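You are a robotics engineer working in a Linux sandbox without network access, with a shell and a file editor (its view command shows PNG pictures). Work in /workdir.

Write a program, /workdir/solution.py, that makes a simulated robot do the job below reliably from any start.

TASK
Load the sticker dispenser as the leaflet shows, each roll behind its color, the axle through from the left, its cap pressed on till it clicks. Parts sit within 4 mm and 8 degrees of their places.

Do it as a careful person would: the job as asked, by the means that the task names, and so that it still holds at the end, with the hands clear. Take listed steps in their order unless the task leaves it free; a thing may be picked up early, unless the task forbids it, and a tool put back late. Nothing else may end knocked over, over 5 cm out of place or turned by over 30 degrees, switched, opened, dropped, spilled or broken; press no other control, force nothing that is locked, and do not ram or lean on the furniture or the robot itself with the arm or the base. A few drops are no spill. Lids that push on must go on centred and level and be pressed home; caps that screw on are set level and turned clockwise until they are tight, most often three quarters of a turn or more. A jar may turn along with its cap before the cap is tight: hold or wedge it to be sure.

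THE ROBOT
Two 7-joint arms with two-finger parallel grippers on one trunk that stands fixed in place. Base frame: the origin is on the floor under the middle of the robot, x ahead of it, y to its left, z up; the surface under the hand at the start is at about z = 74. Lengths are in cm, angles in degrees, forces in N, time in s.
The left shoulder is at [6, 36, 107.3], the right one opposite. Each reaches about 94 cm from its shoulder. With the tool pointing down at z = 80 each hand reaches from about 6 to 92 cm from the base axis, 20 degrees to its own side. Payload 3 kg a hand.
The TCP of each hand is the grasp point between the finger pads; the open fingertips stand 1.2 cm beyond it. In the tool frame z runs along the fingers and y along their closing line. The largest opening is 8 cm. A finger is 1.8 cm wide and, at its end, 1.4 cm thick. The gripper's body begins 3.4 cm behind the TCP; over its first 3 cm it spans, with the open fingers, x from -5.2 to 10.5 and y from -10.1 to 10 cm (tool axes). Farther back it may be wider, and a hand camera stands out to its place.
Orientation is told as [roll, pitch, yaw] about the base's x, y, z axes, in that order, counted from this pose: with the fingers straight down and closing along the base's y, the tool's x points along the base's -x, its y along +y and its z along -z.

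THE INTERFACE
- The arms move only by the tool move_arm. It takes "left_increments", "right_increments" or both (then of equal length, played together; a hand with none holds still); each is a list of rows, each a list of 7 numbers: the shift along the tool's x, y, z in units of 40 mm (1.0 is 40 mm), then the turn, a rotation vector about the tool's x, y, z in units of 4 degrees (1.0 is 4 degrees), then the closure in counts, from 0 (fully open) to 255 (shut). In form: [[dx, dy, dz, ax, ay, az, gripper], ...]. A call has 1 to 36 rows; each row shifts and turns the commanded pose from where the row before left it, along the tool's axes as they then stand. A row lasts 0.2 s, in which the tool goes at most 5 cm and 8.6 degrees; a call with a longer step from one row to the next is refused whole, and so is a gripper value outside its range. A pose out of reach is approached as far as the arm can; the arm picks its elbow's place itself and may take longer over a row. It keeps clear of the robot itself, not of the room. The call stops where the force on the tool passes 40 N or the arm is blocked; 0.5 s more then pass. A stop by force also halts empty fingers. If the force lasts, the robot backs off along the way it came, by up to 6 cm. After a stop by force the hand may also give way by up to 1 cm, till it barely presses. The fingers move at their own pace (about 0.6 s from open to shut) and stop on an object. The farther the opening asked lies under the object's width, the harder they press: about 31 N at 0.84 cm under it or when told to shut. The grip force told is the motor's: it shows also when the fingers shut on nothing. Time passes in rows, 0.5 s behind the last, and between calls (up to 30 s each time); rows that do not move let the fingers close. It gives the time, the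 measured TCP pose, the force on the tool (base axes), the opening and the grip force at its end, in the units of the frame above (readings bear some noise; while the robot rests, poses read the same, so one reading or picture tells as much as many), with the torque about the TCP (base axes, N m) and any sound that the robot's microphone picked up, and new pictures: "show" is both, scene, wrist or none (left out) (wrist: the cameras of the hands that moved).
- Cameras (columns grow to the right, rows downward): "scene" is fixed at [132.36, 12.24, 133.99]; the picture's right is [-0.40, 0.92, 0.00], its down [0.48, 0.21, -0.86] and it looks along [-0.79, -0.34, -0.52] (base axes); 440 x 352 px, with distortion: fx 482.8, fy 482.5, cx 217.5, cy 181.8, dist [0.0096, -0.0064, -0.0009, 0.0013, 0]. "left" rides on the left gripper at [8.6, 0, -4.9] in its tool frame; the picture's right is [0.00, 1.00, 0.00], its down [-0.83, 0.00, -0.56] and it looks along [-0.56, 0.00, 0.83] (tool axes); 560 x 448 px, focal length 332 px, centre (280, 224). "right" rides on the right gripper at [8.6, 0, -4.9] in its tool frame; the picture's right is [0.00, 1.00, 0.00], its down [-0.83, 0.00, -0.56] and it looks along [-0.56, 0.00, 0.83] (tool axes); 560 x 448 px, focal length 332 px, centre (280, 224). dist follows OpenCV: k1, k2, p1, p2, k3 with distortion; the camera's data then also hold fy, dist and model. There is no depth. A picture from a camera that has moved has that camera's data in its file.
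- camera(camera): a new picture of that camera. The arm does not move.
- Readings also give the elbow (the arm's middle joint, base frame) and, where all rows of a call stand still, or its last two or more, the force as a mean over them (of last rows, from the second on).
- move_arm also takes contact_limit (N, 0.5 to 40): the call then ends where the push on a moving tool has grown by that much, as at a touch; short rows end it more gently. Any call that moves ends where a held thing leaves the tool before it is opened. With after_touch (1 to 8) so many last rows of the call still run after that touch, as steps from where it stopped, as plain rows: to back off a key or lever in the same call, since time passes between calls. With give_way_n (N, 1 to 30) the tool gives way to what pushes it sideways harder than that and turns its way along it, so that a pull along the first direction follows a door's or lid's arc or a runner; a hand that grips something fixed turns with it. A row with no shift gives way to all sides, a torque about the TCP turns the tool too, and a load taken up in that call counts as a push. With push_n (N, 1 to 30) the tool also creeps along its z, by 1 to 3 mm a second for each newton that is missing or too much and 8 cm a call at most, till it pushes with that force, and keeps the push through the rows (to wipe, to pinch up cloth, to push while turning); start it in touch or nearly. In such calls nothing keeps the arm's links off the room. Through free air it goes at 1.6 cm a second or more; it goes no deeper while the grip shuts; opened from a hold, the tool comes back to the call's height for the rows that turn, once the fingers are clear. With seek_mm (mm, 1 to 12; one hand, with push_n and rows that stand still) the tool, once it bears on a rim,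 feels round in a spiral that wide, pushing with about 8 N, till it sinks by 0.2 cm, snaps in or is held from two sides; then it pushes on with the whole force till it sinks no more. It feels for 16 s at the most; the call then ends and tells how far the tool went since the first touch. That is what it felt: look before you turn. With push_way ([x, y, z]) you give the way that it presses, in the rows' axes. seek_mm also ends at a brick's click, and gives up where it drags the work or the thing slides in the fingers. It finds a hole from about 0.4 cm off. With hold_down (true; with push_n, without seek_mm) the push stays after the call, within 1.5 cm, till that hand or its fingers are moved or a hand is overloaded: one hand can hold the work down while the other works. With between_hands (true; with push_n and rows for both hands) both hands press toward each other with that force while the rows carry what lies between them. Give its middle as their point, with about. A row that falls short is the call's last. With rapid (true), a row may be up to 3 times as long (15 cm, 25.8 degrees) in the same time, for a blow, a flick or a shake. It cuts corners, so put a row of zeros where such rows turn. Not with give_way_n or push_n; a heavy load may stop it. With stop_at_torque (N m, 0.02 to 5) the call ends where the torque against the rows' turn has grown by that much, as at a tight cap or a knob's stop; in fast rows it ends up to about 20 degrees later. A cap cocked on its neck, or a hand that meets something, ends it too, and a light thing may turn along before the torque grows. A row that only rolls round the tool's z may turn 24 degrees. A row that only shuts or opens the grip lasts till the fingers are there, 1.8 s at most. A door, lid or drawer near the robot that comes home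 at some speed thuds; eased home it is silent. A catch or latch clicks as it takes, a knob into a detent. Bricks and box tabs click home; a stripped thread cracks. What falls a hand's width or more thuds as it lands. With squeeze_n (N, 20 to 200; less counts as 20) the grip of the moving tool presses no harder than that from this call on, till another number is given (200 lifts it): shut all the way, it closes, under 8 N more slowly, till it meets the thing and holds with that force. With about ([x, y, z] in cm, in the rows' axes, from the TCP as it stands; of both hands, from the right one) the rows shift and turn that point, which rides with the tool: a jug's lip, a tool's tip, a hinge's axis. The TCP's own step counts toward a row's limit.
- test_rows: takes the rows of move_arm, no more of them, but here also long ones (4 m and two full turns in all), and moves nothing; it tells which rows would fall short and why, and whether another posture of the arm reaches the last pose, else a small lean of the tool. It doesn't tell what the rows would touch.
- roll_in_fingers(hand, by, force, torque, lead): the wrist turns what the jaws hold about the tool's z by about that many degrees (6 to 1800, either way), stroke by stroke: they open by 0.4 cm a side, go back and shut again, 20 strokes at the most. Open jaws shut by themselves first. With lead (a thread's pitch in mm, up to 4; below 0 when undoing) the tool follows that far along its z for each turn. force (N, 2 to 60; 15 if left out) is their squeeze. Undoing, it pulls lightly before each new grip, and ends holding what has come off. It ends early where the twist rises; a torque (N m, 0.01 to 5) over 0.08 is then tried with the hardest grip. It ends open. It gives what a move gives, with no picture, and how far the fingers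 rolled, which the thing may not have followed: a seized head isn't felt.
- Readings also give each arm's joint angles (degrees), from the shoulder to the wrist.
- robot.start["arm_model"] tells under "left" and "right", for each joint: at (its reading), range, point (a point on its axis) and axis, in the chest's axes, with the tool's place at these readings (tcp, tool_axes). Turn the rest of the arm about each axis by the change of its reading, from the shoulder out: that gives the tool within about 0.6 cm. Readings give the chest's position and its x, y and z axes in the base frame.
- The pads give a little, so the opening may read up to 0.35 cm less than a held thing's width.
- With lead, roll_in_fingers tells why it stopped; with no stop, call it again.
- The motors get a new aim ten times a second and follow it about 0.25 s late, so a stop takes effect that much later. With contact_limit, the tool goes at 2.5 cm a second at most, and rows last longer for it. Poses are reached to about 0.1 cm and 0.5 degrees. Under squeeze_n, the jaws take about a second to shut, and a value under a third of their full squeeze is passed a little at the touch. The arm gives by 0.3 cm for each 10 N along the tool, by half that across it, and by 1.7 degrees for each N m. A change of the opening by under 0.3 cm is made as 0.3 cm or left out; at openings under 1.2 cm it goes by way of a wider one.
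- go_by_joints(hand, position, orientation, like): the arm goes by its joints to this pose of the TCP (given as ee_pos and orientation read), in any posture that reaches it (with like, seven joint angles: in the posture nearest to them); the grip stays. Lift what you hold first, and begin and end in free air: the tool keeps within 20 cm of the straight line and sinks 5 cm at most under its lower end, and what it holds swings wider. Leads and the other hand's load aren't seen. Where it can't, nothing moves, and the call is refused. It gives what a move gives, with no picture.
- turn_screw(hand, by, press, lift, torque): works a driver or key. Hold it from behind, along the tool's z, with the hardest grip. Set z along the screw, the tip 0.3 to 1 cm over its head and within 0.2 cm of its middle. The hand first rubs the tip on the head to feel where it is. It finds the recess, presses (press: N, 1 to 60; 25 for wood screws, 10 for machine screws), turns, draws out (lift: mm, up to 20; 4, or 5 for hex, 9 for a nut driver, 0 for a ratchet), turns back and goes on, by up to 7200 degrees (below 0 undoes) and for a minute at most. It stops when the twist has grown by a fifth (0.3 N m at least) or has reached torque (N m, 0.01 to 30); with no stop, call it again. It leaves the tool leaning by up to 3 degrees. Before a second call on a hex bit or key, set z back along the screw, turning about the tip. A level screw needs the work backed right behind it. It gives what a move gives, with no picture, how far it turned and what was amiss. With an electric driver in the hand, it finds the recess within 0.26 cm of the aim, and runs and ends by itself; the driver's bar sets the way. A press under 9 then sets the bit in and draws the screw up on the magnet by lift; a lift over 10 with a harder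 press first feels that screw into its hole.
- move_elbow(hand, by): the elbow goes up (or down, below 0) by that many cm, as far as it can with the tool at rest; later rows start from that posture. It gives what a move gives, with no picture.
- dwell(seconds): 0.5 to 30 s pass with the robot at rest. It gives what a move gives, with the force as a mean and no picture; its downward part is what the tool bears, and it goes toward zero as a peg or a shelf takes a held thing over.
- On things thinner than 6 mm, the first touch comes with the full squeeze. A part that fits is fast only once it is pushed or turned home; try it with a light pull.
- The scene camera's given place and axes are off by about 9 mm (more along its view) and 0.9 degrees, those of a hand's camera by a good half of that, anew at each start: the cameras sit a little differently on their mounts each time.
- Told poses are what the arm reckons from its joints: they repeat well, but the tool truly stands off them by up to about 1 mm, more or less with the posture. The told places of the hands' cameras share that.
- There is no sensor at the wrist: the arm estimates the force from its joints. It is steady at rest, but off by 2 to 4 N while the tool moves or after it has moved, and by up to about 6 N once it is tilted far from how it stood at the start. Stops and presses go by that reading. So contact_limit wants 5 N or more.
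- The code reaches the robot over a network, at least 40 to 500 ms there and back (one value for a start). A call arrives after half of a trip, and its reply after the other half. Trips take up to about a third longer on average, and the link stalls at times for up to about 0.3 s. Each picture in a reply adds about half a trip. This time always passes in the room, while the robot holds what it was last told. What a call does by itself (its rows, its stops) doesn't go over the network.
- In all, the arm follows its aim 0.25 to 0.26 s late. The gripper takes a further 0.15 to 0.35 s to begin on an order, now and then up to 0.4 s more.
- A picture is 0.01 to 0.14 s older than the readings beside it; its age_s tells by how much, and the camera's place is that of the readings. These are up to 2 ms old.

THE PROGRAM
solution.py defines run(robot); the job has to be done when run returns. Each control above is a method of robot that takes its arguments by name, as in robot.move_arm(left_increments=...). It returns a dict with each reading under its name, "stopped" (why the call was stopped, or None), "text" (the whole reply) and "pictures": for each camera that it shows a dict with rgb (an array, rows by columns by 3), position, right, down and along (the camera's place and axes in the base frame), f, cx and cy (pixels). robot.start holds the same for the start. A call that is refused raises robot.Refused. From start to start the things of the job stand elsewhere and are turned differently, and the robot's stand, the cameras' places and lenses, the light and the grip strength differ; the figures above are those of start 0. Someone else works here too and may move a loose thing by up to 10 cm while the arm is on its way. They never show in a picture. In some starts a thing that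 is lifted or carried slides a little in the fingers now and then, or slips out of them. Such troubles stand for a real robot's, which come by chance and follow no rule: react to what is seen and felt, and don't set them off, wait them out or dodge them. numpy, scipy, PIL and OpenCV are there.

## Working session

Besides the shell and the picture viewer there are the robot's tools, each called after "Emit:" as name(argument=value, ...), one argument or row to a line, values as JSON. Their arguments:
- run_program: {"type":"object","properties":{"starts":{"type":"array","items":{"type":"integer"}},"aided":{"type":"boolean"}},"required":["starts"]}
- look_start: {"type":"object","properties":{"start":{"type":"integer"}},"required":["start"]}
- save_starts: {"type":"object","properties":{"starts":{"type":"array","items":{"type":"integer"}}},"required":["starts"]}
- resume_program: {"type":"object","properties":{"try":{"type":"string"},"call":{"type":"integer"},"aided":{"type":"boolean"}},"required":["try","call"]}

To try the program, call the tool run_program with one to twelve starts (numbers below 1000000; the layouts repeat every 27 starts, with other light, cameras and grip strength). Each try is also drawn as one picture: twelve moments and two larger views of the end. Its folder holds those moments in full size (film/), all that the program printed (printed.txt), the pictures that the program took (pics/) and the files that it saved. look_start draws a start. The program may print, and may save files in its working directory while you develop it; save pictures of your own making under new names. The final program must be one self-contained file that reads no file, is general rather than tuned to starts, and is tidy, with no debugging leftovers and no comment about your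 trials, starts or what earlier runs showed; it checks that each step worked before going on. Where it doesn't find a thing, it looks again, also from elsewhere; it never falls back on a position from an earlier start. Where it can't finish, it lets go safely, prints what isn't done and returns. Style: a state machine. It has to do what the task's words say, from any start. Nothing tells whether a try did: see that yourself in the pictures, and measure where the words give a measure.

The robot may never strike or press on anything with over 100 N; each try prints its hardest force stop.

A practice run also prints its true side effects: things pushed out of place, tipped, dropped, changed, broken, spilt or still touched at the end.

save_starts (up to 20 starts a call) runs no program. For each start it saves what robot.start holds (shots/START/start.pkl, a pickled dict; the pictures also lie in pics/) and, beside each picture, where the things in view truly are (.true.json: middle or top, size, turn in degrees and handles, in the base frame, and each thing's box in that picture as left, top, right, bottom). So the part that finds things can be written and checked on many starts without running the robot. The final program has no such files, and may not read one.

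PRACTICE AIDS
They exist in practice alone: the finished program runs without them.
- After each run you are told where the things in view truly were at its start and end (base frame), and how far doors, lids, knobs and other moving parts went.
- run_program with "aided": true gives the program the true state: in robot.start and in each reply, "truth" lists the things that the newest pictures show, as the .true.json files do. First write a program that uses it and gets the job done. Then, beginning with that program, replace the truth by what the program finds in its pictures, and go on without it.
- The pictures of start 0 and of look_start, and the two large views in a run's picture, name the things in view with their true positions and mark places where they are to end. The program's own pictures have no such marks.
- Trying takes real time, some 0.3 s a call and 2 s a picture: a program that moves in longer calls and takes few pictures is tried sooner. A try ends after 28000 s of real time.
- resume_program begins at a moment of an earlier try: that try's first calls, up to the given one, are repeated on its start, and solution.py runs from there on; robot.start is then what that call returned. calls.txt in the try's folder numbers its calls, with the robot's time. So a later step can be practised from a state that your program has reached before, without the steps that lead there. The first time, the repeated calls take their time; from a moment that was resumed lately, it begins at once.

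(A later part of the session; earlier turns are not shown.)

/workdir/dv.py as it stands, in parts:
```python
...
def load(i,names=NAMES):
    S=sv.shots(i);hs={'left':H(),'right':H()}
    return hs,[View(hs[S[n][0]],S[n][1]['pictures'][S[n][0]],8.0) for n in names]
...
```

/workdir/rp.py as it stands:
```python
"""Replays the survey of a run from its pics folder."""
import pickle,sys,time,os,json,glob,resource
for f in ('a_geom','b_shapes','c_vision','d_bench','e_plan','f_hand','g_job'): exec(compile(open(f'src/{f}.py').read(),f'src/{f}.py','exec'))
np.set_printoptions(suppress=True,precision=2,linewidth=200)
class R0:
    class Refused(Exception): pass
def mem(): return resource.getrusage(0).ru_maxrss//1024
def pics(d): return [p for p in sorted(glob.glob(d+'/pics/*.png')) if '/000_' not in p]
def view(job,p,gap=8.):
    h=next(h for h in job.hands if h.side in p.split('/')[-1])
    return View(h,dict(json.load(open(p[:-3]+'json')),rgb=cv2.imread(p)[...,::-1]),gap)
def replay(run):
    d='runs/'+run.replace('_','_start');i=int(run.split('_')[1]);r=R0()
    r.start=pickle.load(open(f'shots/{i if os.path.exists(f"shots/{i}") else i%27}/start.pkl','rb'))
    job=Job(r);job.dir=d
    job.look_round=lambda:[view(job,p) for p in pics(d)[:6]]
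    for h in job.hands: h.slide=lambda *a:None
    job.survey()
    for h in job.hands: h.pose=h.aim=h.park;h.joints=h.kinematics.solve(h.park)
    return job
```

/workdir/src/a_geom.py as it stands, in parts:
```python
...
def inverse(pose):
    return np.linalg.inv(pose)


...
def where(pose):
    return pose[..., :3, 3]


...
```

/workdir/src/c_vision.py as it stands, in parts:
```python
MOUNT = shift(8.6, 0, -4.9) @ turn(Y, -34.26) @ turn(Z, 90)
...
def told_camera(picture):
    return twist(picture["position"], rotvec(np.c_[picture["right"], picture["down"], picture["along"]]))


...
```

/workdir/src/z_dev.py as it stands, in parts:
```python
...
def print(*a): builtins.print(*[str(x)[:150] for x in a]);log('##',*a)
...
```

Emit:
run_program(
  starts=[700,701,702,703,704,705,706,707,708,709,710,711],
)

```text
start 700: the program ran to its end; ended at 569 s after 294 calls; force stops 0; side effects: none; picture: runs/058_start700/film.png
truly, at the start (base frame, cm): dispenser frame middle [63.2, -20.6, 77.0], turned -162.0 degrees; green sticker roll middle [36.4, -15.3, 77.7], turned -38.0 degrees; yellow sticker roll middle [48.4, -16.0, 77.7], turned -38.0 degrees; red sticker roll middle [42.4, -15.6, 77.7], turned -37.0 degrees; spacer plate middle [82.0, -9.8, 78.3], turned 177.0 degrees; spacer plate middle [77.5, -9.5, 78.3], turned 177.0 degrees; dispenser axle middle [64.8, -8.2, 76.3], turned -93.0 degrees; guide bar middle [72.7, 3.8, 74.7], turned -30.0 degrees; axle cap middle [57.8, -1.9, 75.0], turned -97.0 degrees; leaflet middle [52.1, -41.4, 87.3], turned 175.0 degrees
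truly, at the end (base frame, cm): dispenser frame middle [49.1, 0.9, 77.0], turned 85.0 degrees; green sticker roll middle [47.3, -2.9, 78.3], turned 175.0 degrees; yellow sticker roll middle [47.7, 1.0, 78.4], turned 175.0 degrees; red sticker roll middle [48.0, 5.1, 78.3], turned 175.0 degrees; spacer plate middle [47.8, 3.0, 78.9], turned 85.0 degrees; spacer plate middle [47.5, -1.0, 78.9], turned -95.0 degrees; dispenser axle middle [47.7, 0.9, 78.3], turned 175.0 degrees; guide bar middle [52.5, 0.6, 77.3], turned -95.0 degrees; axle cap middle [48.3, 8.1, 78.3], turned 175.0 degrees
The dispenser is loaded.

start 701: the program ran to its end; ended at 508 s after 325 calls; force stops 0; side effects: none; picture: runs/058_start701/film.png
truly, at the start (base frame, cm): dispenser frame middle [81.8, 5.8, 77.0], turned -16.0 degrees; green sticker roll middle [77.3, -22.4, 77.7], turned 53.0 degrees; yellow sticker roll middle [77.8, -10.4, 77.7], turned 53.0 degrees; red sticker roll middle [77.5, -16.4, 77.7], turned 54.0 degrees; spacer plate middle [71.0, 23.2, 78.3], turned -92.0 degrees; spacer plate middle [70.8, 18.7, 78.3], turned -92.0 degrees; dispenser axle middle [69.8, 5.9, 76.3], turned -2.0 degrees; guide bar middle [61.2, -13.3, 74.7], turned -77.0 degrees; axle cap middle [68.5, -14.1, 75.0], turned -125.0 degrees; cherry lip balm middle [58.2, 49.4, 80.6], turned -92.0 degrees; cherry lip balm middle [64.2, 49.2, 80.6], turned -92.0 degrees; apricot lip balm middle [70.2, 49.0, 80.6], turned -92.0 degrees; apricot lip balm middle [76.2, 48.7, 80.6], turned -92.0 degrees; blueberry lip balm middle [82.2, 48.5, 80.6], turned -92.0 degrees; rack post middle [75.3, 58.0, 76.5], turned -92.0 degrees; blueberry lip balm middle [88.2, 48.3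, 80.6], turned -92.0 degrees
truly, at the end (base frame, cm): dispenser frame middle [61.1, 2.2, 77.0], turned -90.0 degrees; green sticker roll middle [62.5, 6.1, 78.3], turned 180.0 degrees; yellow sticker roll middle [62.5, 2.2, 78.3], turned 0.0 degrees; red sticker roll middle [62.5, -1.7, 78.3], turned 0.0 degrees; spacer plate middle [62.5, 0.1, 78.9], turned -90.0 degrees; spacer plate middle [62.6, 4.1, 78.9], turned -90.0 degrees; dispenser axle middle [62.5, 2.3, 78.3], turned 0.0 degrees; guide bar middle [57.7, 2.1, 77.3], turned -90.0 degrees; axle cap middle [62.5, -5.0, 78.3], turned 180.0 degrees
Setback in GRASP: a pose is out of reach
The dispenser is loaded.

start 702: the program ran to its end; ended at 570 s after 293 calls; force stops 0; side effects: none; picture: runs/058_start702/film.png
truly, at the start (base frame, cm): dispenser frame middle [57.0, -26.4, 77.0], turned 179.0 degrees; green sticker roll middle [32.0, -19.5, 77.7], turned -41.0 degrees; yellow sticker roll middle [44.0, -20.7, 77.7], turned -41.0 degrees; red sticker roll middle [38.0, -20.1, 77.7], turned -40.0 degrees; spacer plate middle [77.9, -16.1, 78.3], turned 174.0 degrees; spacer plate middle [73.4, -15.6, 78.3], turned 174.0 degrees; dispenser axle middle [60.7, -13.7, 76.3], turned -96.0 degrees; guide bar middle [88.0, -30.3, 74.7], turned 149.0 degrees; axle cap middle [55.7, -3.2, 75.0], turned 83.0 degrees; leaflet middle [47.8, -45.4, 87.3], turned 178.0 degrees
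truly, at the end (base frame, cm): dispenser frame middle [46.0, -5.2, 77.0], turned 90.0 degrees; green sticker roll middle [44.6, -9.2, 78.4], turned 180.0 degrees; yellow sticker roll middle [44.6, -5.3, 78.3], turned 180.0 degrees; red sticker roll middle [44.6, -1.1, 78.3], turned 0.0 degrees; spacer plate middle [44.6, -3.2, 78.9], turned 90.0 degrees; spacer plate middle [44.6, -7.1, 78.9], turned 90.0 degrees; dispenser axle middle [44.6, -5.4, 78.3], turned 180.0 degrees; guide bar middle [49.4, -5.2, 77.3], turned -90.0 degrees; axle cap middle [44.6, 1.9, 78.3], turned 0.0 degrees
The dispenser is loaded.

start 703: the program ran to its end; ended at 663 s after 332 calls; force stops 0; side effects: none; picture: runs/058_start703/film.png
truly, at the start (base frame, cm): dispenser frame middle [61.1, -15.2, 77.0], turned -8.0 degrees; green sticker roll middle [35.4, -14.5, 77.7], turned -29.0 degrees; yellow sticker roll middle [47.3, -13.2, 77.7], turned -29.0 degrees; red sticker roll middle [41.3, -13.9, 77.7], turned -27.0 degrees; spacer plate middle [79.5, -1.6, 78.3], turned -174.0 degrees; spacer plate middle [75.0, -2.1, 78.3], turned -174.0 degrees; dispenser axle middle [62.2, -2.9, 76.3], turned -84.0 degrees; guide bar middle [80.1, 8.7, 74.7], turned 161.0 degrees; axle cap middle [50.1, -2.5, 75.0], turned 68.0 degrees; leaflet middle [70.0, -37.5, 87.3], turned -172.0 degrees
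truly, at the end (base frame, cm): dispenser frame middle [60.6, -17.1, 77.0], turned -15.0 degrees; green sticker roll middle [57.1, -14.7, 78.3], turned -105.0 degrees; yellow sticker roll middle [61.0, -15.7, 78.3], turned 75.0 degrees; red sticker roll middle [65.0, -16.8, 78.3], turned -105.0 degrees; spacer plate middle [62.9, -16.3, 78.9], turned -15.0 degrees; spacer plate middle [59.1, -15.3, 78.9], turned -15.0 degrees; dispenser axle middle [60.8, -15.7, 78.3], turned 75.0 degrees; guide bar middle [59.7, -20.3, 77.3], turned -15.0 degrees; axle cap middle [67.9, -17.6, 78.3], turned -105.0 degrees
Setback in INSERT: the left plate does not go in
The dispenser is loaded.

start 704: the program ran to its end; ended at 568 s after 327 calls; force stops 1, the hardest at 40 N; side effects: none; picture: runs/058_start704/film.png
truly, at the start (base frame, cm): dispenser frame middle [60.1, -23.1, 77.0], turned -7.0 degrees; green sticker roll middle [28.4, -16.7, 77.7], turned -39.0 degrees; yellow sticker roll middle [40.4, -17.5, 77.7], turned -39.0 degrees; red sticker roll middle [34.4, -17.1, 77.7], turned -38.0 degrees; spacer plate middle [74.1, -11.9, 78.3], turned 176.0 degrees; spacer plate middle [69.7, -11.6, 78.3], turned 176.0 degrees; dispenser axle middle [56.9, -10.1, 76.3], turned -94.0 degrees; guide bar middle [62.8, -1.5, 74.7], turned 45.0 degrees; axle cap middle [47.9, -1.4, 75.0], turned 12.0 degrees; leaflet middle [55.8, -41.2, 87.3], turned 174.0 degrees; cherry lip balm middle [100.8, 0.0, 80.6], turned 176.0 degrees; cherry lip balm middle [100.4, -6.0, 80.6], turned 176.0 degrees
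truly, at the end (base frame, cm): dispenser frame middle [53.7, -21.0, 77.0], turned -21.0 degrees; green sticker roll middle [50.3, -18.3, 78.4], turned 69.0 degrees; yellow sticker roll middle [54.2, -19.7, 78.3], turned 69.0 degrees; red sticker roll middle [57.8, -21.1, 78.4], turned 69.0 degrees; spacer plate middle [56.0, -20.5, 78.9], turned 159.0 degrees; spacer plate middle [52.3, -19.1, 78.9], turned 159.0 degrees; dispenser axle middle [54.0, -19.7, 78.3], turned 69.0 degrees; guide bar middle [52.5, -24.3, 77.3], turned 159.0 degrees; axle cap middle [60.8, -22.3, 78.3], turned -111.0 degrees
Setback in CARRY: stopped (right hand): the held thing left the tool; the commanded pose is now the measured one
The dispenser is loaded.

start 705: the program ran to its end; ended at 497 s after 291 calls; force stops 0; side effects: none; picture: runs/058_start705/film.png
truly, at the start (base frame, cm): dispenser frame middle [63.8, -25.5, 77.0], turned -168.0 degrees; green sticker roll middle [30.8, -18.8, 77.7], turned -38.0 degrees; yellow sticker roll middle [42.8, -19.5, 77.7], turned -39.0 degrees; red sticker roll middle [36.8, -19.1, 77.7], turned -37.0 degrees; spacer plate middle [76.4, -13.6, 78.3], turned 176.0 degrees; spacer plate middle [72.0, -13.3, 78.3], turned 176.0 degrees; dispenser axle middle [59.2, -11.9, 76.3], turned -94.0 degrees; guide bar middle [65.0, -0.4, 74.7], turned 153.0 degrees; axle cap middle [39.4, -12.6, 75.0], turned 100.0 degrees; leaflet middle [55.7, -46.6, 87.3], turned 177.0 degrees
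truly, at the end (base frame, cm): dispenser frame middle [57.5, -24.1, 77.0], turned -45.0 degrees; green sticker roll middle [55.6, -20.3, 78.3], turned 45.0 degrees; yellow sticker roll middle [58.4, -23.1, 78.3], turned 45.0 degrees; red sticker roll middle [61.4, -26.1, 78.3], turned 45.0 degrees; spacer plate middle [59.9, -24.6, 78.9], turned -46.0 degrees; spacer plate middle [57.0, -21.7, 78.9], turned 135.0 degrees; dispenser axle middle [58.4, -23.1, 78.3], turned 45.0 degrees; guide bar middle [55.0, -26.5, 77.3], turned 135.0 degrees; axle cap middle [63.5, -28.2, 78.3], turned -135.0 degrees
The dispenser is loaded.

start 706: the program ran to its end; ended at 649 s after 346 calls; force stops 0; side effects: none; picture: runs/058_start706/film.png
truly, at the start (base frame, cm): dispenser frame middle [55.5, -35.4, 77.0], turned -19.0 degrees; green sticker roll middle [32.1, -25.9, 77.7], turned -41.0 degrees; yellow sticker roll middle [44.0, -27.3, 77.7], turned -42.0 degrees; red sticker roll middle [38.0, -26.6, 77.7], turned -40.0 degrees; spacer plate middle [77.9, -23.2, 78.3], turned 173.0 degrees; spacer plate middle [73.5, -22.7, 78.3], turned 173.0 degrees; dispenser axle middle [60.8, -20.6, 76.3], turned -97.0 degrees; guide bar middle [76.1, -39.8, 74.7], turned -14.0 degrees; axle cap middle [55.2, -10.9, 75.0], turned 111.0 degrees; leaflet middle [51.2, -54.1, 87.3], turned 175.0 degrees
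truly, at the end (base frame, cm): dispenser frame middle [46.0, -11.6, 77.0], turned 105.0 degrees; green sticker roll middle [45.7, -15.9, 78.3], turned 15.0 degrees; yellow sticker roll middle [44.6, -11.9, 78.3], turned 15.0 degrees; red sticker roll middle [43.6, -8.2, 78.4], turned -165.0 degrees; spacer plate middle [45.2, -13.9, 78.9], turned -75.0 degrees; spacer plate middle [44.1, -10.1, 78.9], turned 105.0 degrees; dispenser axle middle [44.7, -12.1, 78.3], turned -165.0 degrees; guide bar middle [49.3, -10.8, 77.3], turned 105.0 degrees; axle cap middle [42.8, -5.1, 78.3], turned 15.0 degrees
Setback in GRASP: stopped in row 6 (right hand): the held thing left the tool; the commanded pose is now the measured one
The dispenser is loaded.

start 707: the program ran to its end; ended at 928 s after 533 calls; force stops 0; side effects: none; picture: runs/058_start707/film.png
truly, at the start (base frame, cm): dispenser frame middle [62.1, -21.3, 77.0], turned -113.0 degrees; green sticker roll middle [38.9, -15.7, 77.7], turned -38.0 degrees; yellow sticker roll middle [50.9, -16.4, 77.7], turned -38.0 degrees; red sticker roll middle [44.9, -16.0, 77.7], turned -37.0 degrees; spacer plate middle [84.5, -10.4, 78.3], turned 177.0 degrees; spacer plate middle [80.1, -10.1, 78.3], turned 177.0 degrees; dispenser axle middle [67.3, -8.8, 76.3], turned -93.0 degrees; guide bar middle [60.3, 1.3, 74.7], turned -128.0 degrees; axle cap middle [53.2, -7.7, 75.0], turned 167.0 degrees; leaflet middle [68.5, -45.2, 87.3], turned 176.0 degrees
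truly, at the end (base frame, cm): dispenser frame middle [45.0, 1.1, 77.0], turned 85.0 degrees; green sticker roll middle [43.3, -2.9, 78.3], turned 175.0 degrees; yellow sticker roll middle [43.7, 1.2, 78.4], turned 175.0 degrees; red sticker roll middle [44.0, 5.2, 78.3], turned 175.0 degrees; spacer plate middle [43.9, 3.2, 78.9], turned 84.0 degrees; spacer plate middle [43.4, -0.7, 78.9], turned 85.0 degrees; dispenser axle middle [43.6, 1.1, 78.3], turned 175.0 degrees; guide bar middle [48.5, 0.8, 77.3], turned -95.0 degrees; axle cap middle [44.3, 8.4, 78.3], turned -5.0 degrees
Setback in GRASP: stopped in row 5 (right hand): the held thing left the tool; the commanded pose is now the measured one
Setback in CARRY: stopped (right hand): the held thing left the tool; the commanded pose is now the measured one
Setback in GRASP: stopped in row 3 (left hand): the held thing left the tool; the commanded pose is now the measured one
The dispenser is loaded.

start 708: the program ran to its end; ended at 653 s after 322 calls; force stops 0; side effects: none; picture: runs/058_start708/film.png
truly, at the start (base frame, cm): dispenser frame middle [63.1, -24.6, 77.0], turned 26.0 degrees; green sticker roll middle [32.5, -22.4, 77.7], turned -29.0 degrees; yellow sticker roll middle [44.5, -21.3, 77.7], turned -30.0 degrees; red sticker roll middle [38.5, -21.8, 77.7], turned -28.0 degrees; spacer plate middle [76.8, -10.2, 78.3], turned -175.0 degrees; spacer plate middle [72.3, -10.6, 78.3], turned -175.0 degrees; dispenser axle middle [59.5, -11.2, 76.3], turned -85.0 degrees; guide bar middle [66.4, 1.5, 74.7], turned 6.0 degrees; axle cap middle [52.2, -0.7, 75.0], turned 92.0 degrees; leaflet middle [62.6, -45.9, 87.3], turned -177.0 degrees
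truly, at the end (base frame, cm): dispenser frame middle [43.1, -7.2, 77.0], turned -85.0 degrees; green sticker roll middle [44.1, -3.0, 78.3], turned 5.0 degrees; yellow sticker roll middle [44.5, -7.1, 78.3], turned 5.0 degrees; red sticker roll middle [44.8, -11.1, 78.3], turned 5.0 degrees; spacer plate middle [44.7, -9.1, 78.9], turned -85.0 degrees; spacer plate middle [44.3, -5.1, 78.9], turned -85.0 degrees; dispenser axle middle [44.5, -6.9, 78.3], turned 5.0 degrees; guide bar middle [39.7, -7.5, 77.3], turned 95.0 degrees; axle cap middle [45.1, -14.2, 78.3], turned -175.0 degrees
Setback in GRASP: the right hand met something on its way
The dispenser is loaded.

start 709: the program ran to its end; ended at 487 s after 295 calls; force stops 0; side effects: none; picture: runs/058_start709/film.png
truly, at the start (base frame, cm): dispenser frame middle [55.1, -23.3, 77.0], turned 175.0 degrees; green sticker roll middle [29.9, -17.8, 77.7], turned -38.0 degrees; yellow sticker roll middle [41.9, -18.5, 77.7], turned -39.0 degrees; red sticker roll middle [35.9, -18.1, 77.7], turned -37.0 degrees; spacer plate middle [75.6, -12.6, 78.3], turned 176.0 degrees; spacer plate middle [71.1, -12.3, 78.3], turned 176.0 degrees; dispenser axle middle [58.4, -10.9, 76.3], turned -94.0 degrees; guide bar middle [49.1, -1.6, 74.7], turned -40.0 degrees; axle cap middle [46.7, -9.2, 75.0], turned 62.0 degrees; leaflet middle [46.8, -42.9, 87.3], turned 169.0 degrees
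truly, at the end (base frame, cm): dispenser frame middle [54.5, -24.4, 77.0], turned -20.0 degrees; green sticker roll middle [51.3, -21.8, 78.3], turned -110.0 degrees; yellow sticker roll middle [55.0, -23.1, 78.3], turned 70.0 degrees; red sticker roll middle [58.8, -24.5, 78.3], turned 70.0 degrees; spacer plate middle [56.8, -23.7, 78.9], turned 160.0 degrees; spacer plate middle [53.1, -22.4, 78.9], turned -20.0 degrees; dispenser axle middle [54.8, -23.0, 78.3], turned 70.0 degrees; guide bar middle [53.2, -27.6, 77.3], turned -20.0 degrees; axle cap middle [61.6, -25.5, 78.3], turned -110.0 degrees
The dispenser is loaded.

start 710: the program ran to its end; ended at 719 s after 452 calls; force stops 0; side effects: none; picture: runs/058_start710/film.png
truly, at the start (base frame, cm): dispenser frame middle [56.7, -16.8, 77.0], turned -92.0 degrees; green sticker roll middle [32.2, -15.5, 77.7], turned -31.0 degrees; yellow sticker roll middle [44.2, -14.6, 77.7], turned -31.0 degrees; red sticker roll middle [38.2, -15.0, 77.7], turned -29.0 degrees; spacer plate middle [76.7, -4.2, 78.3], turned -176.0 degrees; spacer plate middle [72.3, -4.5, 78.3], turned -176.0 degrees; dispenser axle middle [59.4, -4.8, 76.3], turned -86.0 degrees; guide bar middle [48.8, 4.0, 74.7], turned 172.0 degrees; axle cap middle [36.0, -2.1, 75.0], turned -59.0 degrees; leaflet middle [61.7, -39.5, 87.3], turned -178.0 degrees; cherry lip balm middle [101.4, 11.5, 80.6], turned -176.0 degrees
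truly, at the end (base frame, cm): dispenser frame middle [58.7, -19.2, 77.0], turned -15.0 degrees; green sticker roll middle [55.2, -16.8, 78.4], turned 75.0 degrees; yellow sticker roll middle [59.1, -17.8, 78.3], turned -105.0 degrees; red sticker roll middle [62.8, -18.8, 78.3], turned 75.0 degrees; spacer plate middle [61.0, -18.3, 78.9], turned 165.0 degrees; spacer plate middle [57.2, -17.3, 78.9], turned 165.0 degrees; dispenser axle middle [59.0, -17.8, 78.3], turned 75.0 degrees; guide bar middle [57.9, -22.5, 77.3], turned -15.0 degrees; axle cap middle [66.0, -19.7, 78.3], turned 75.0 degrees
Setback in GRASP: stopped in row 5 (left hand): the held thing left the tool; the commanded pose is now the measured one
Setback in GRASP: stopped in row 6 (left hand): the held thing left the tool; the commanded pose is now the measured one
Setback in GRASP: stopped in row 5 (right hand): the held thing left the tool; the commanded pose is now the measured one
The dispenser is loaded.

start 711: the program ran to its end; ended at 538 s after 295 calls; force stops 0; side effects: none; picture: runs/058_start711/film.png
truly, at the start (base frame, cm): dispenser frame middle [75.2, -26.0, 77.0], turned -92.0 degrees; green sticker roll middle [33.3, -21.4, 77.7], turned -34.0 degrees; yellow sticker roll middle [45.3, -21.1, 77.7], turned -34.0 degrees; red sticker roll middle [39.3, -21.2, 77.7], turned -33.0 degrees; spacer plate middle [78.4, -12.5, 78.3], turned -179.0 degrees; spacer plate middle [73.9, -12.6, 78.3], turned -179.0 degrees; dispenser axle middle [61.1, -12.2, 76.3], turned -89.0 degrees; guide bar middle [87.1, -8.5, 74.7], turned -19.0 degrees; axle cap middle [46.4, -12.7, 75.0], turned -44.0 degrees; leaflet middle [64.8, -46.9, 87.3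], turned -179.0 degrees
truly, at the end (base frame, cm): dispenser frame middle [38.1, -6.1, 77.0], turned -95.0 degrees; green sticker roll middle [39.8, -2.0, 78.4], turned -5.0 degrees; yellow sticker roll middle [39.5, -6.1, 78.4], turned -5.0 degrees; red sticker roll middle [39.1, -10.2, 78.3], turned -5.0 degrees; spacer plate middle [39.3, -8.2, 78.9], turned -95.0 degrees; spacer plate middle [39.7, -4.2, 78.9], turned -95.0 degrees; dispenser axle middle [39.5, -6.1, 78.3], turned -5.0 degrees; guide bar middle [34.6, -5.8, 77.3], turned -95.0 degrees; axle cap middle [38.8, -13.3, 78.3], turned -5.0 degrees
The dispenser is loaded.
```

```bash
cd /workdir && cat > t82.py <<'E'
from rp import *
for run in sys.argv[1:]:
    d='runs/'+run.replace('_','_start');o=[]
    for p in pics(d)[6:]:
        T=told_camera(json.load(open(p[:-3]+'json')))@inverse(MOUNT);o.append('%s%s%s'%(p.split('/')[-1][:5],where(T).round().astype(int),''))
    print(run,' '.join(o).replace('  ',' ').replace('[ ','['))
E
python t82.py 058_701 058_703 058_708 058_704
```

```text
058_701 032_l[82 7 86] 054_l[62 2 85] 057_l[71 19 90] 071_l[62 4 90] 082_l[62 4 90] 085_l[71 23 90] 101_l[62 0 90] 110_l[62 0 90] 116_r[77 -23 87] 129_r[62 6 87] 138_r[62 6 88] 141_r[78 -11 87] 154_r[62 2 87] 164_r[62 2 88] 167_r[78 -17 87] 178_r[62 -2 87] 187_r[62 -2 88] 192_l[70 13 85] 205_l[63 10 88] 230_l[63 9 87] 233_l[69 -14 85] 247_r[61 -14 97] 251_r[68 -21 97] 254_r[76 -14 97] 260_l[68 -7 97] 264_l[68 -14 85] 289_l[69 -15 85] 295_r[69 -14 85] 307_r[63 -8 86] 334_r[62 -5 88] 337_r[61 -14 85] 350_r[53 2 86] 356_r[58 2 79] 361_r[58 2 88]
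058_703 034_l[61 -14 85] 054_l[61 -16 85] 058_l[75 -2 90] 069_l[59 -15 90] 119_l[59 -15 90] 132_l[59 -15 90] 138_r[80 -2 90] 148_r[62 -16 90] 157_r[62 -16 90] 163_l[35 -15 87] 173_l[57 -15 87] 182_l[57 -15 88] 185_l[47 -13 87] 198_l[61 -16 87] 207_l[61 -16 88] 210_l[41 -14 87] 223_l[64 -17 87] 235_l[65 -16 88] 238_l[69 -2 85] 251_l[54 -14 88] 272_l[54 -14 87] 275_l[50 -3 85] 292_l[45 0 85] 298_r[45 0 85] 311_r[71 -18 86] 344_r[68 -18 88] 350_l[80 9 85] 362_l[58 -24 86] 368_l[60 -20 79] 373_l[60 -20 88]
058_708 037_r[62 -23 86] 049_r[56 -25 97] 053_r[63 -32 97] 057_r[70 -25 97] 061_r[63 -18 97] 065_r[72 -23 86] 086_r[44 -7 85] 090_r[72 -11 90] 100_r[44 -5 90] 110_r[44 -5 90] 114_r[77 -10 90] 127_r[45 -9 90] 139_r[45 -9 90] 145_l[33 -23 87] 157_l[44 -3 87] 169_l[44 -3 88] 173_l[44 -21 87] 186_l[44 -7 87] 198_l[44 -7 88] 201_l[39 -22 87] 211_l[45 -11 87] 220_l[45 -11 88] 223_l[67 -10 85] 235_l[44 0 88] 259_l[44 0 87] 262_l[52 -1 85] 284_l[60 -27 85] 293_r[59 -27 85] 304_r[45 -17 86] 332_r[45 -14 88] 335_r[66 1 85] 348_r[35 -8 86] 354_r[40 -8 80] 359_r[40 -8 89]
058_704 035_r[60 -22 86] 058_r[54 -19 85] 061_r[70 -12 90] 073_r[52 -19 90] 086_r[52 -19 90] 089_r[74 -12 90] 103_r[56 -20 90] 116_r[56 -20 90] 122_l[28 -17 87] 132_l[50 -18 87] 142_l[50 -18 88] 145_l[40 -18 87] 159_l[54 -19 87] 170_l[54 -19 88] 173_l[34 -17 87] 185_l[58 -21 87] 194_l[58 -21 88] 198_l[64 -11 85] 209_l[47 -17 88] 233_l[47 -17 87] 237_l[48 -1 85] 255_l[42 -3 85] 262_r[43 -3 85] 279_r[35 -3 97] 282_r[42 -10 97] 285_r[49 -3 97] 290_l[42 4 97] 296_r[35 -3 85] 306_r[64 -23 86] 338_r[61 -22 88] 341_r[63 -2 85] 354_r[51 -28 86] 361_r[52 -24 80] 367_r[52 -24 89]
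```

```bash
cd /workdir && python - <<'E'
import cv2,numpy as np,glob
f=lambda r,n:cv2.imread(glob.glob(f'runs/058_start{r}/pics/{n:03d}_*.png')[0])
cv2.imwrite('v/o.png',np.vstack([np.hstack([f(703,69),f(703,119)]),np.hstack([f(708,37),f(708,65)])]))
E
```

```text
(no output)
```

View /workdir/v/o.png

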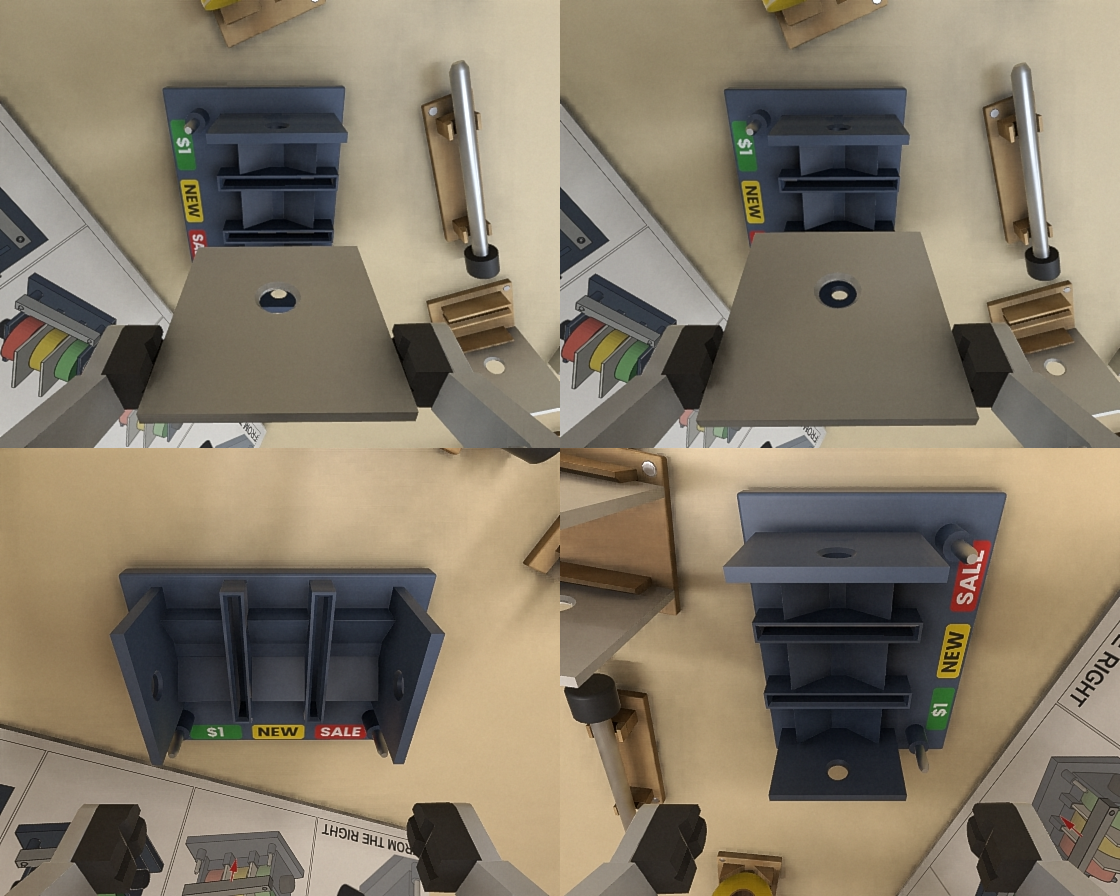

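Emit:
run_program(
  starts=[712,713,714,715,716,717,718,719,720,721,722,723],
)

```text
start 712: the program ran to its end; ended at 638 s after 316 calls; force stops 0; side effects: none; picture: runs/059_start712/film.png
truly, at the start (base frame, cm): dispenser frame middle [65.1, -11.0, 77.0], turned 101.0 degrees; green sticker roll middle [33.6, -11.3, 77.7], turned -30.0 degrees; yellow sticker roll middle [45.6, -10.2, 77.7], turned -30.0 degrees; red sticker roll middle [39.6, -10.7, 77.7], turned -29.0 degrees; spacer plate middle [78.0, 0.8, 78.3], turned -175.0 degrees; spacer plate middle [73.5, 0.4, 78.3], turned -175.0 degrees; dispenser axle middle [60.7, -0.2, 76.3], turned -85.0 degrees; guide bar middle [46.2, 9.4, 74.7], turned -40.0 degrees; axle cap middle [39.0, 1.3, 75.0], turned 88.0 degrees; leaflet middle [62.8, -33.1, 87.3], turned -173.0 degrees
truly, at the end (base frame, cm): dispenser frame middle [60.3, -12.7, 77.0], turned -15.0 degrees; green sticker roll middle [56.9, -10.3, 78.3], turned -105.0 degrees; yellow sticker roll middle [60.8, -11.3, 78.3], turned 75.0 degrees; red sticker roll middle [64.5, -12.3, 78.3], turned 75.0 degrees; spacer plate middle [62.6, -11.8, 78.9], turned 165.0 degrees; spacer plate middle [58.7, -10.7, 78.9], turned 165.0 degrees; dispenser axle middle [60.5, -11.3, 78.3], turned 75.0 degrees; guide bar middle [59.4, -15.9, 77.3], turned -15.0 degrees; axle cap middle [67.5, -13.2, 78.3], turned -105.0 degrees
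Setback in GRASP: stopped in row 4 (left hand): the held thing left the tool; the commanded pose is now the measured one
The dispenser is loaded.

start 713: the program ran to its end; ended at 502 s after 306 calls; force stops 0; side effects: none; picture: runs/059_start713/film.png
truly, at the start (base frame, cm): dispenser frame middle [70.8, -18.8, 77.0], turned 4.0 degrees; green sticker roll middle [41.7, -13.0, 77.7], turned -34.0 degrees; yellow sticker roll middle [53.7, -12.7, 77.7], turned -34.0 degrees; red sticker roll middle [47.7, -12.9, 77.7], turned -33.0 degrees; spacer plate middle [86.7, -4.0, 78.3], turned -179.0 degrees; spacer plate middle [82.2, -4.1, 78.3], turned -179.0 degrees; dispenser axle middle [69.4, -3.8, 76.3], turned -89.0 degrees; guide bar middle [43.6, -1.7, 74.7], turned -176.0 degrees; axle cap middle [63.9, 4.9, 75.0], turned 70.0 degrees; leaflet middle [65.5, -38.8, 87.3], turned 179.0 degrees
truly, at the end (base frame, cm): dispenser frame middle [67.3, -16.1, 77.0], turned -50.0 degrees; green sticker roll middle [65.9, -12.1, 78.3], turned 40.0 degrees; yellow sticker roll middle [68.4, -15.2, 78.3], turned 40.0 degrees; red sticker roll middle [71.0, -18.3, 78.3], turned 40.0 degrees; spacer plate middle [69.6, -16.7, 78.9], turned -51.0 degrees; spacer plate middle [67.1, -13.7, 78.9], turned -50.0 degrees; dispenser axle middle [68.3, -15.1, 78.3], turned -140.0 degrees; guide bar middle [64.7, -18.3, 77.3], turned -51.0 degrees; axle cap middle [72.9, -20.7, 78.3], turned 40.0 degrees
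The dispenser is loaded.

start 714: the program ran to its end; ended at 552 s after 336 calls; force stops 0; side effects: none; picture: runs/059_start714/film.png
truly, at the start (base frame, cm): dispenser frame middle [78.5, -20.3, 77.0], turned -13.0 degrees; green sticker roll middle [37.6, -16.7, 77.7], turned -32.0 degrees; yellow sticker roll middle [49.6, -16.1, 77.7], turned -32.0 degrees; red sticker roll middle [43.6, -16.4, 77.7], turned -31.0 degrees; spacer plate middle [82.3, -6.4, 78.3], turned -177.0 degrees; spacer plate middle [77.9, -6.6, 78.3], turned -177.0 degrees; dispenser axle middle [65.0, -6.7, 76.3], turned -87.0 degrees; guide bar middle [56.7, 3.2, 74.7], turned 72.0 degrees; axle cap middle [58.8, -17.5, 75.0], turned -151.0 degrees; leaflet middle [64.8, -41.0, 87.3], turned -177.0 degrees
truly, at the end (base frame, cm): dispenser frame middle [45.5, -1.5, 77.0], turned -90.0 degrees; green sticker roll middle [46.9, 2.6, 78.3], turned 0.0 degrees; yellow sticker roll middle [46.9, -1.5, 78.4], turned -180.0 degrees; red sticker roll middle [47.0, -5.5, 78.3], turned 0.0 degrees; spacer plate middle [47.0, -3.5, 78.9], turned -90.0 degrees; spacer plate middle [46.9, 0.5, 78.9], turned -90.0 degrees; dispenser axle middle [46.9, -1.3, 78.3], turned 0.0 degrees; guide bar middle [42.1, -1.6, 77.3], turned -90.0 degrees; axle cap middle [47.0, -8.6, 78.3], turned -180.0 degrees
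Setback in GRASP: stopped in row 5 (right hand): the held thing left the tool; the commanded pose is now the measured one
Setback in GRASP: stopped in row 5 (right hand): the held thing left the tool; the commanded pose is now the measured one
The dispenser is loaded.

start 715: the program ran to its end; ended at 482 s after 288 calls; force stops 0; side effects: none; picture: runs/059_start715/film.png
truly, at the start (base frame, cm): dispenser frame middle [59.0, -15.1, 77.0], turned -2.0 degrees; green sticker roll middle [28.9, -13.5, 77.7], turned -33.0 degrees; yellow sticker roll middle [40.9, -13.1, 77.7], turned -33.0 degrees; red sticker roll middle [34.9, -13.3, 77.7], turned -32.0 degrees; spacer plate middle [73.8, -3.9, 78.3], turned -178.0 degrees; spacer plate middle [69.4, -4.0, 78.3], turned -178.0 degrees; dispenser axle middle [56.5, -3.9, 76.3], turned -88.0 degrees; guide bar middle [69.6, 6.2, 74.7], turned -160.0 degrees; axle cap middle [49.2, 6.2, 75.0], turned -59.0 degrees; leaflet middle [62.3, -38.5, 87.3], turned -178.0 degrees
truly, at the end (base frame, cm): dispenser frame middle [58.4, -18.7, 77.0], turned -15.0 degrees; green sticker roll middle [54.8, -16.2, 78.3], turned 75.0 degrees; yellow sticker roll middle [58.8, -17.4, 78.4], turned 75.0 degrees; red sticker roll middle [62.6, -18.4, 78.3], turned -105.0 degrees; spacer plate middle [60.7, -17.9, 78.9], turned -15.0 degrees; spacer plate middle [56.8, -16.8, 78.9], turned -15.0 degrees; dispenser axle middle [58.6, -17.3, 78.3], turned 75.0 degrees; guide bar middle [57.5, -22.0, 77.3], turned 164.0 degrees; axle cap middle [65.6, -19.2, 78.3], turned 75.0 degrees
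The dispenser is loaded.

start 716: the program ran to its end; ended at 694 s after 389 calls; force stops 0; side effects: none; picture: runs/059_start716/film.png
truly, at the start (base frame, cm): dispenser frame middle [61.1, -22.1, 77.0], turned 15.0 degrees; green sticker roll middle [31.2, -15.6, 77.7], turned -36.0 degrees; yellow sticker roll middle [43.2, -15.9, 77.7], turned -36.0 degrees; red sticker roll middle [37.2, -15.8, 77.7], turned -35.0 degrees; spacer plate middle [76.6, -8.6, 78.3], turned 179.0 degrees; spacer plate middle [72.1, -8.5, 78.3], turned 179.0 degrees; dispenser axle middle [59.4, -7.6, 76.3], turned -91.0 degrees; guide bar middle [35.0, -6.1, 74.7], turned -32.0 degrees; axle cap middle [44.0, -2.4, 75.0], turned 106.0 degrees; leaflet middle [55.8, -41.7, 87.3], turned 177.0 degrees
truly, at the end (base frame, cm): dispenser frame middle [56.4, -20.9, 77.0], turned -25.0 degrees; green sticker roll middle [53.4, -17.9, 78.3], turned 65.0 degrees; yellow sticker roll middle [57.0, -19.7, 78.3], turned 65.0 degrees; red sticker roll middle [60.5, -21.3, 78.3], turned -115.0 degrees; spacer plate middle [58.8, -20.5, 78.9], turned -25.0 degrees; spacer plate middle [55.2, -18.8, 78.9], turned -25.0 degrees; dispenser axle middle [56.9, -19.6, 78.3], turned 65.0 degrees; guide bar middle [54.9, -24.0, 77.3], turned -25.0 degrees; axle cap middle [63.4, -22.7, 78.3], turned -115.0 degrees
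Setback in GRASP: stopped in row 4 (left hand): the held thing left the tool; the commanded pose is now the measured one
Setback in GRASP: stopped in row 2 (right hand): the held thing left the tool; the commanded pose is now the measured one
The dispenser is loaded.

start 717: the program ran to its end; ended at 486 s after 303 calls; force stops 0; side effects: none; picture: runs/059_start717/film.png
truly, at the start (base frame, cm): dispenser frame middle [58.9, -23.0, 77.0], turned -109.0 degrees; green sticker roll middle [28.8, -16.5, 77.7], turned -38.0 degrees; yellow sticker roll middle [40.8, -17.2, 77.7], turned -38.0 degrees; red sticker roll middle [34.8, -16.9, 77.7], turned -37.0 degrees; spacer plate middle [74.4, -11.0, 78.3], turned 177.0 degrees; spacer plate middle [69.9, -10.7, 78.3], turned 177.0 degrees; dispenser axle middle [57.2, -9.4, 76.3], turned -93.0 degrees; guide bar middle [46.3, -5.6, 74.7], turned -88.0 degrees; axle cap middle [52.5, -3.1, 75.0], turned 57.0 degrees; leaflet middle [52.4, -44.2, 87.3], turned 178.0 degrees
truly, at the end (base frame, cm): dispenser frame middle [53.5, -23.5, 77.0], turned -21.0 degrees; green sticker roll middle [50.2, -20.7, 78.3], turned -111.0 degrees; yellow sticker roll middle [53.8, -22.1, 78.3], turned 69.0 degrees; red sticker roll middle [57.9, -23.6, 78.3], turned -111.0 degrees; spacer plate middle [55.9, -22.9, 78.9], turned 159.0 degrees; spacer plate middle [52.2, -21.4, 78.9], turned -21.0 degrees; dispenser axle middle [53.9, -22.1, 78.3], turned 69.0 degrees; guide bar middle [52.3, -26.7, 77.3], turned 159.0 degrees; axle cap middle [60.7, -24.7, 78.3], turned -111.0 degrees
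The dispenser is loaded.

start 718: the program ran to its end; ended at 548 s after 309 calls; force stops 0; side effects: none; picture: runs/059_start718/film.png
truly, at the start (base frame, cm): dispenser frame middle [63.6, -17.9, 77.0], turned -65.0 degrees; green sticker roll middle [32.6, -16.2, 77.7], turned -31.0 degrees; yellow sticker roll middle [44.6, -15.5, 77.7], turned -31.0 degrees; red sticker roll middle [38.6, -15.9, 77.7], turned -30.0 degrees; spacer plate middle [77.3, -5.4, 78.3], turned -176.0 degrees; spacer plate middle [72.8, -5.7, 78.3], turned -176.0 degrees; dispenser axle middle [60.0, -5.9, 76.3], turned -86.0 degrees; guide bar middle [61.5, 4.7, 74.7], turned -85.0 degrees; axle cap middle [51.2, 2.7, 75.0], turned 109.0 degrees; leaflet middle [61.2, -41.0, 87.3], turned -179.0 degrees
truly, at the end (base frame, cm): dispenser frame middle [58.2, -20.2, 77.0], turned -15.0 degrees; green sticker roll middle [54.8, -17.8, 78.3], turned -105.0 degrees; yellow sticker roll middle [58.4, -18.8, 78.3], turned 75.0 degrees; red sticker roll middle [62.6, -19.9, 78.3], turned 75.0 degrees; spacer plate middle [60.5, -19.3, 78.9], turned -15.0 degrees; spacer plate middle [56.6, -18.3, 78.9], turned 165.0 degrees; dispenser axle middle [58.4, -18.8, 78.3], turned 75.0 degrees; guide bar middle [57.3, -23.4, 77.3], turned 165.0 degrees; axle cap middle [65.4, -20.7, 78.3], turned -105.0 degrees
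The dispenser is loaded.

start 719: the program ran to its end; ended at 676 s after 400 calls; force stops 0; side effects: none; picture: runs/059_start719/film.png
truly, at the start (base frame, cm): dispenser frame middle [78.8, -5.8, 77.0], turned 43.0 degrees; green sticker roll middle [52.5, -20.6, 77.7], turned 3.0 degrees; yellow sticker roll middle [61.9, -13.2, 77.7], turned 3.0 degrees; red sticker roll middle [57.2, -16.9, 77.7], turned 4.0 degrees; spacer plate middle [83.1, 13.6, 78.3], turned -142.0 degrees; spacer plate middle [79.6, 10.8, 78.3], turned -142.0 degrees; dispenser axle middle [69.2, 3.4, 76.3], turned -52.0 degrees; guide bar middle [54.7, 6.2, 74.7], turned -164.0 degrees; axle cap middle [55.2, -2.7, 75.0], turned 22.0 degrees; leaflet middle [86.2, -24.7, 87.3], turned -138.0 degrees
truly, at the end (base frame, cm): dispenser frame middle [46.7, -7.3, 77.0], turned -65.0 degrees; green sticker roll middle [46.4, -3.2, 78.3], turned 25.0 degrees; yellow sticker roll middle [48.0, -6.8, 78.4], turned 25.0 degrees; red sticker roll middle [49.7, -10.3, 78.3], turned 25.0 degrees; spacer plate middle [48.9, -8.5, 78.9], turned -65.0 degrees; spacer plate middle [47.2, -4.9, 78.9], turned 115.0 degrees; dispenser axle middle [47.9, -6.6, 78.3], turned 25.0 degrees; guide bar middle [43.6, -8.7, 77.3], turned 115.0 degrees; axle cap middle [51.0, -13.2, 78.3], turned -155.0 degrees
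Setback in GRASP: the frame is not in the fingers
Setback in GRASP: stopped in row 5 (left hand): the held thing left the tool; the commanded pose is now the measured one
Setback in GRASP: stopped in row 3 (left hand): the held thing left the tool; the commanded pose is now the measured one
The dispenser is loaded.

start 720: the program ran to its end; ended at 550 s after 304 calls; force stops 0; side effects: none; picture: runs/059_start720/film.png
truly, at the start (base frame, cm): dispenser frame middle [69.1, -12.5, 77.0], turned -143.0 degrees; green sticker roll middle [40.8, -10.5, 77.7], turned -30.0 degrees; yellow sticker roll middle [52.7, -9.4, 77.7], turned -30.0 degrees; red sticker roll middle [46.8, -10.0, 77.7], turned -29.0 degrees; spacer plate middle [85.1, 1.5, 78.3], turned -175.0 degrees; spacer plate middle [80.7, 1.1, 78.3], turned -175.0 degrees; dispenser axle middle [67.9, 0.6, 76.3], turned -85.0 degrees; guide bar middle [67.9, 12.2, 74.7], turned -102.0 degrees; axle cap middle [50.9, 2.4, 75.0], turned 99.0 degrees; leaflet middle [68.2, -33.6, 87.3], turned -176.0 degrees
truly, at the end (base frame, cm): dispenser frame middle [41.9, 5.3, 77.0], turned 95.0 degrees; green sticker roll middle [40.9, 1.0, 78.3], turned 5.0 degrees; yellow sticker roll middle [40.6, 5.1, 78.4], turned -175.0 degrees; red sticker roll middle [40.2, 9.4, 78.3], turned 5.0 degrees; spacer plate middle [40.4, 7.2, 78.9], turned -85.0 degrees; spacer plate middle [40.7, 3.2, 78.9], turned 95.0 degrees; dispenser axle middle [40.6, 5.0, 78.3], turned -175.0 degrees; guide bar middle [45.4, 5.6, 77.3], turned -85.0 degrees; axle cap middle [39.9, 12.3, 78.3], turned 5.0 degrees
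The dispenser is loaded.

start 721: the program ran to its end; ended at 726 s after 369 calls; force stops 0; side effects: none; picture: runs/059_start721/film.png
truly, at the start (base frame, cm): dispenser frame middle [67.0, -19.6, 77.0], turned -7.0 degrees; green sticker roll middle [27.7, -15.2, 77.7], turned -37.0 degrees; yellow sticker roll middle [39.6, -15.6, 77.7], turned -37.0 degrees; red sticker roll middle [33.6, -15.4, 77.7], turned -36.0 degrees; spacer plate middle [73.1, -8.7, 78.3], turned 178.0 degrees; spacer plate middle [68.6, -8.6, 78.3], turned 178.0 degrees; dispenser axle middle [55.9, -7.5, 76.3], turned -92.0 degrees; guide bar middle [57.2, 5.5, 74.7], turned 16.0 degrees; axle cap middle [50.6, -21.4, 75.0], turned 166.0 degrees; leaflet middle [60.1, -37.6, 87.3], turned 175.0 degrees
truly, at the end (base frame, cm): dispenser frame middle [43.2, -2.6, 77.0], turned -90.0 degrees; green sticker roll middle [44.6, 1.4, 78.3], turned 0.0 degrees; yellow sticker roll middle [44.6, -2.7, 78.4], turned 0.0 degrees; red sticker roll middle [44.5, -6.6, 78.3], turned 0.0 degrees; spacer plate middle [44.6, -4.7, 78.9], turned 90.0 degrees; spacer plate middle [44.6, -0.6, 78.9], turned -90.0 degrees; dispenser axle middle [44.6, -2.5, 78.3], turned 0.0 degrees; guide bar middle [39.7, -2.6, 77.3], turned -90.0 degrees; axle cap middle [44.5, -9.8, 78.3], turned 180.0 degrees
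The dispenser is loaded.

start 722: the program ran to its end; ended at 677 s after 368 calls; force stops 0; side effects: none; picture: runs/059_start722/film.png
truly, at the start (base frame, cm): dispenser frame middle [55.5, -28.2, 77.0], turned 31.0 degrees; green sticker roll middle [29.2, -24.0, 77.7], turned -35.0 degrees; yellow sticker roll middle [41.2, -24.1, 77.7], turned -35.0 degrees; red sticker roll middle [35.2, -24.0, 77.7], turned -34.0 degrees; spacer plate middle [74.5, -16.2, 78.3], turned 180.0 degrees; spacer plate middle [70.0, -16.2, 78.3], turned 180.0 degrees; dispenser axle middle [57.2, -15.5, 76.3], turned -90.0 degrees; guide bar middle [62.7, -4.4, 74.7], turned 37.0 degrees; axle cap middle [53.4, -8.9, 75.0], turned -57.0 degrees; leaflet middle [56.9, -50.1, 87.3], turned 177.0 degrees
truly, at the end (base frame, cm): dispenser frame middle [43.1, -9.8, 77.0], turned -90.0 degrees; green sticker roll middle [44.5, -5.9, 78.4], turned 0.0 degrees; yellow sticker roll middle [44.5, -9.9, 78.3], turned 0.0 degrees; red sticker roll middle [44.5, -13.9, 78.4], turned 180.0 degrees; spacer plate middle [44.5, -11.8, 78.9], turned 90.0 degrees; spacer plate middle [44.5, -7.8, 78.9], turned -90.0 degrees; dispenser axle middle [44.5, -9.7, 78.3], turned 0.0 degrees; guide bar middle [39.7, -9.9, 77.3], turned 90.0 degrees; axle cap middle [44.5, -17.0, 78.3], turned 0.0 degrees
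Setback in INSERT: stopped in row 10 (right hand): the held thing left the tool; the commanded pose is now the measured one
The dispenser is loaded.

start 723: the program ran to its end; ended at 527 s after 294 calls; force stops 0; side effects: none; picture: runs/059_start723/film.png
truly, at the start (base frame, cm): dispenser frame middle [58.3, -20.4, 77.0], turned 75.0 degrees; green sticker roll middle [32.9, -14.5, 77.7], turned -37.0 degrees; yellow sticker roll middle [44.8, -15.0, 77.7], turned -38.0 degrees; red sticker roll middle [38.8, -14.7, 77.7], turned -36.0 degrees; spacer plate middle [78.4, -8.5, 78.3], turned 177.0 degrees; spacer plate middle [73.9, -8.3, 78.3], turned 177.0 degrees; dispenser axle middle [61.2, -7.2, 76.3], turned -93.0 degrees; guide bar middle [41.8, 2.4, 74.7], turned 87.0 degrees; axle cap middle [49.0, -1.1, 75.0], turned 101.0 degrees; leaflet middle [62.0, -41.7, 87.3], turned 177.0 degrees
truly, at the end (base frame, cm): dispenser frame middle [56.9, -20.5, 77.0], turned -25.0 degrees; green sticker roll middle [53.9, -17.6, 78.3], turned 65.0 degrees; yellow sticker roll middle [57.6, -19.3, 78.4], turned 65.0 degrees; red sticker roll middle [61.0, -20.9, 78.3], turned -115.0 degrees; spacer plate middle [59.3, -20.1, 78.9], turned 155.0 degrees; spacer plate middle [55.7, -18.4, 78.9], turned -25.0 degrees; dispenser axle middle [57.3, -19.2, 78.3], turned 65.0 degrees; guide bar middle [55.4, -23.7, 77.3], turned -25.0 degrees; axle cap middle [63.9, -22.3, 78.3], turned -115.0 degrees
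The dispenser is loaded.
```

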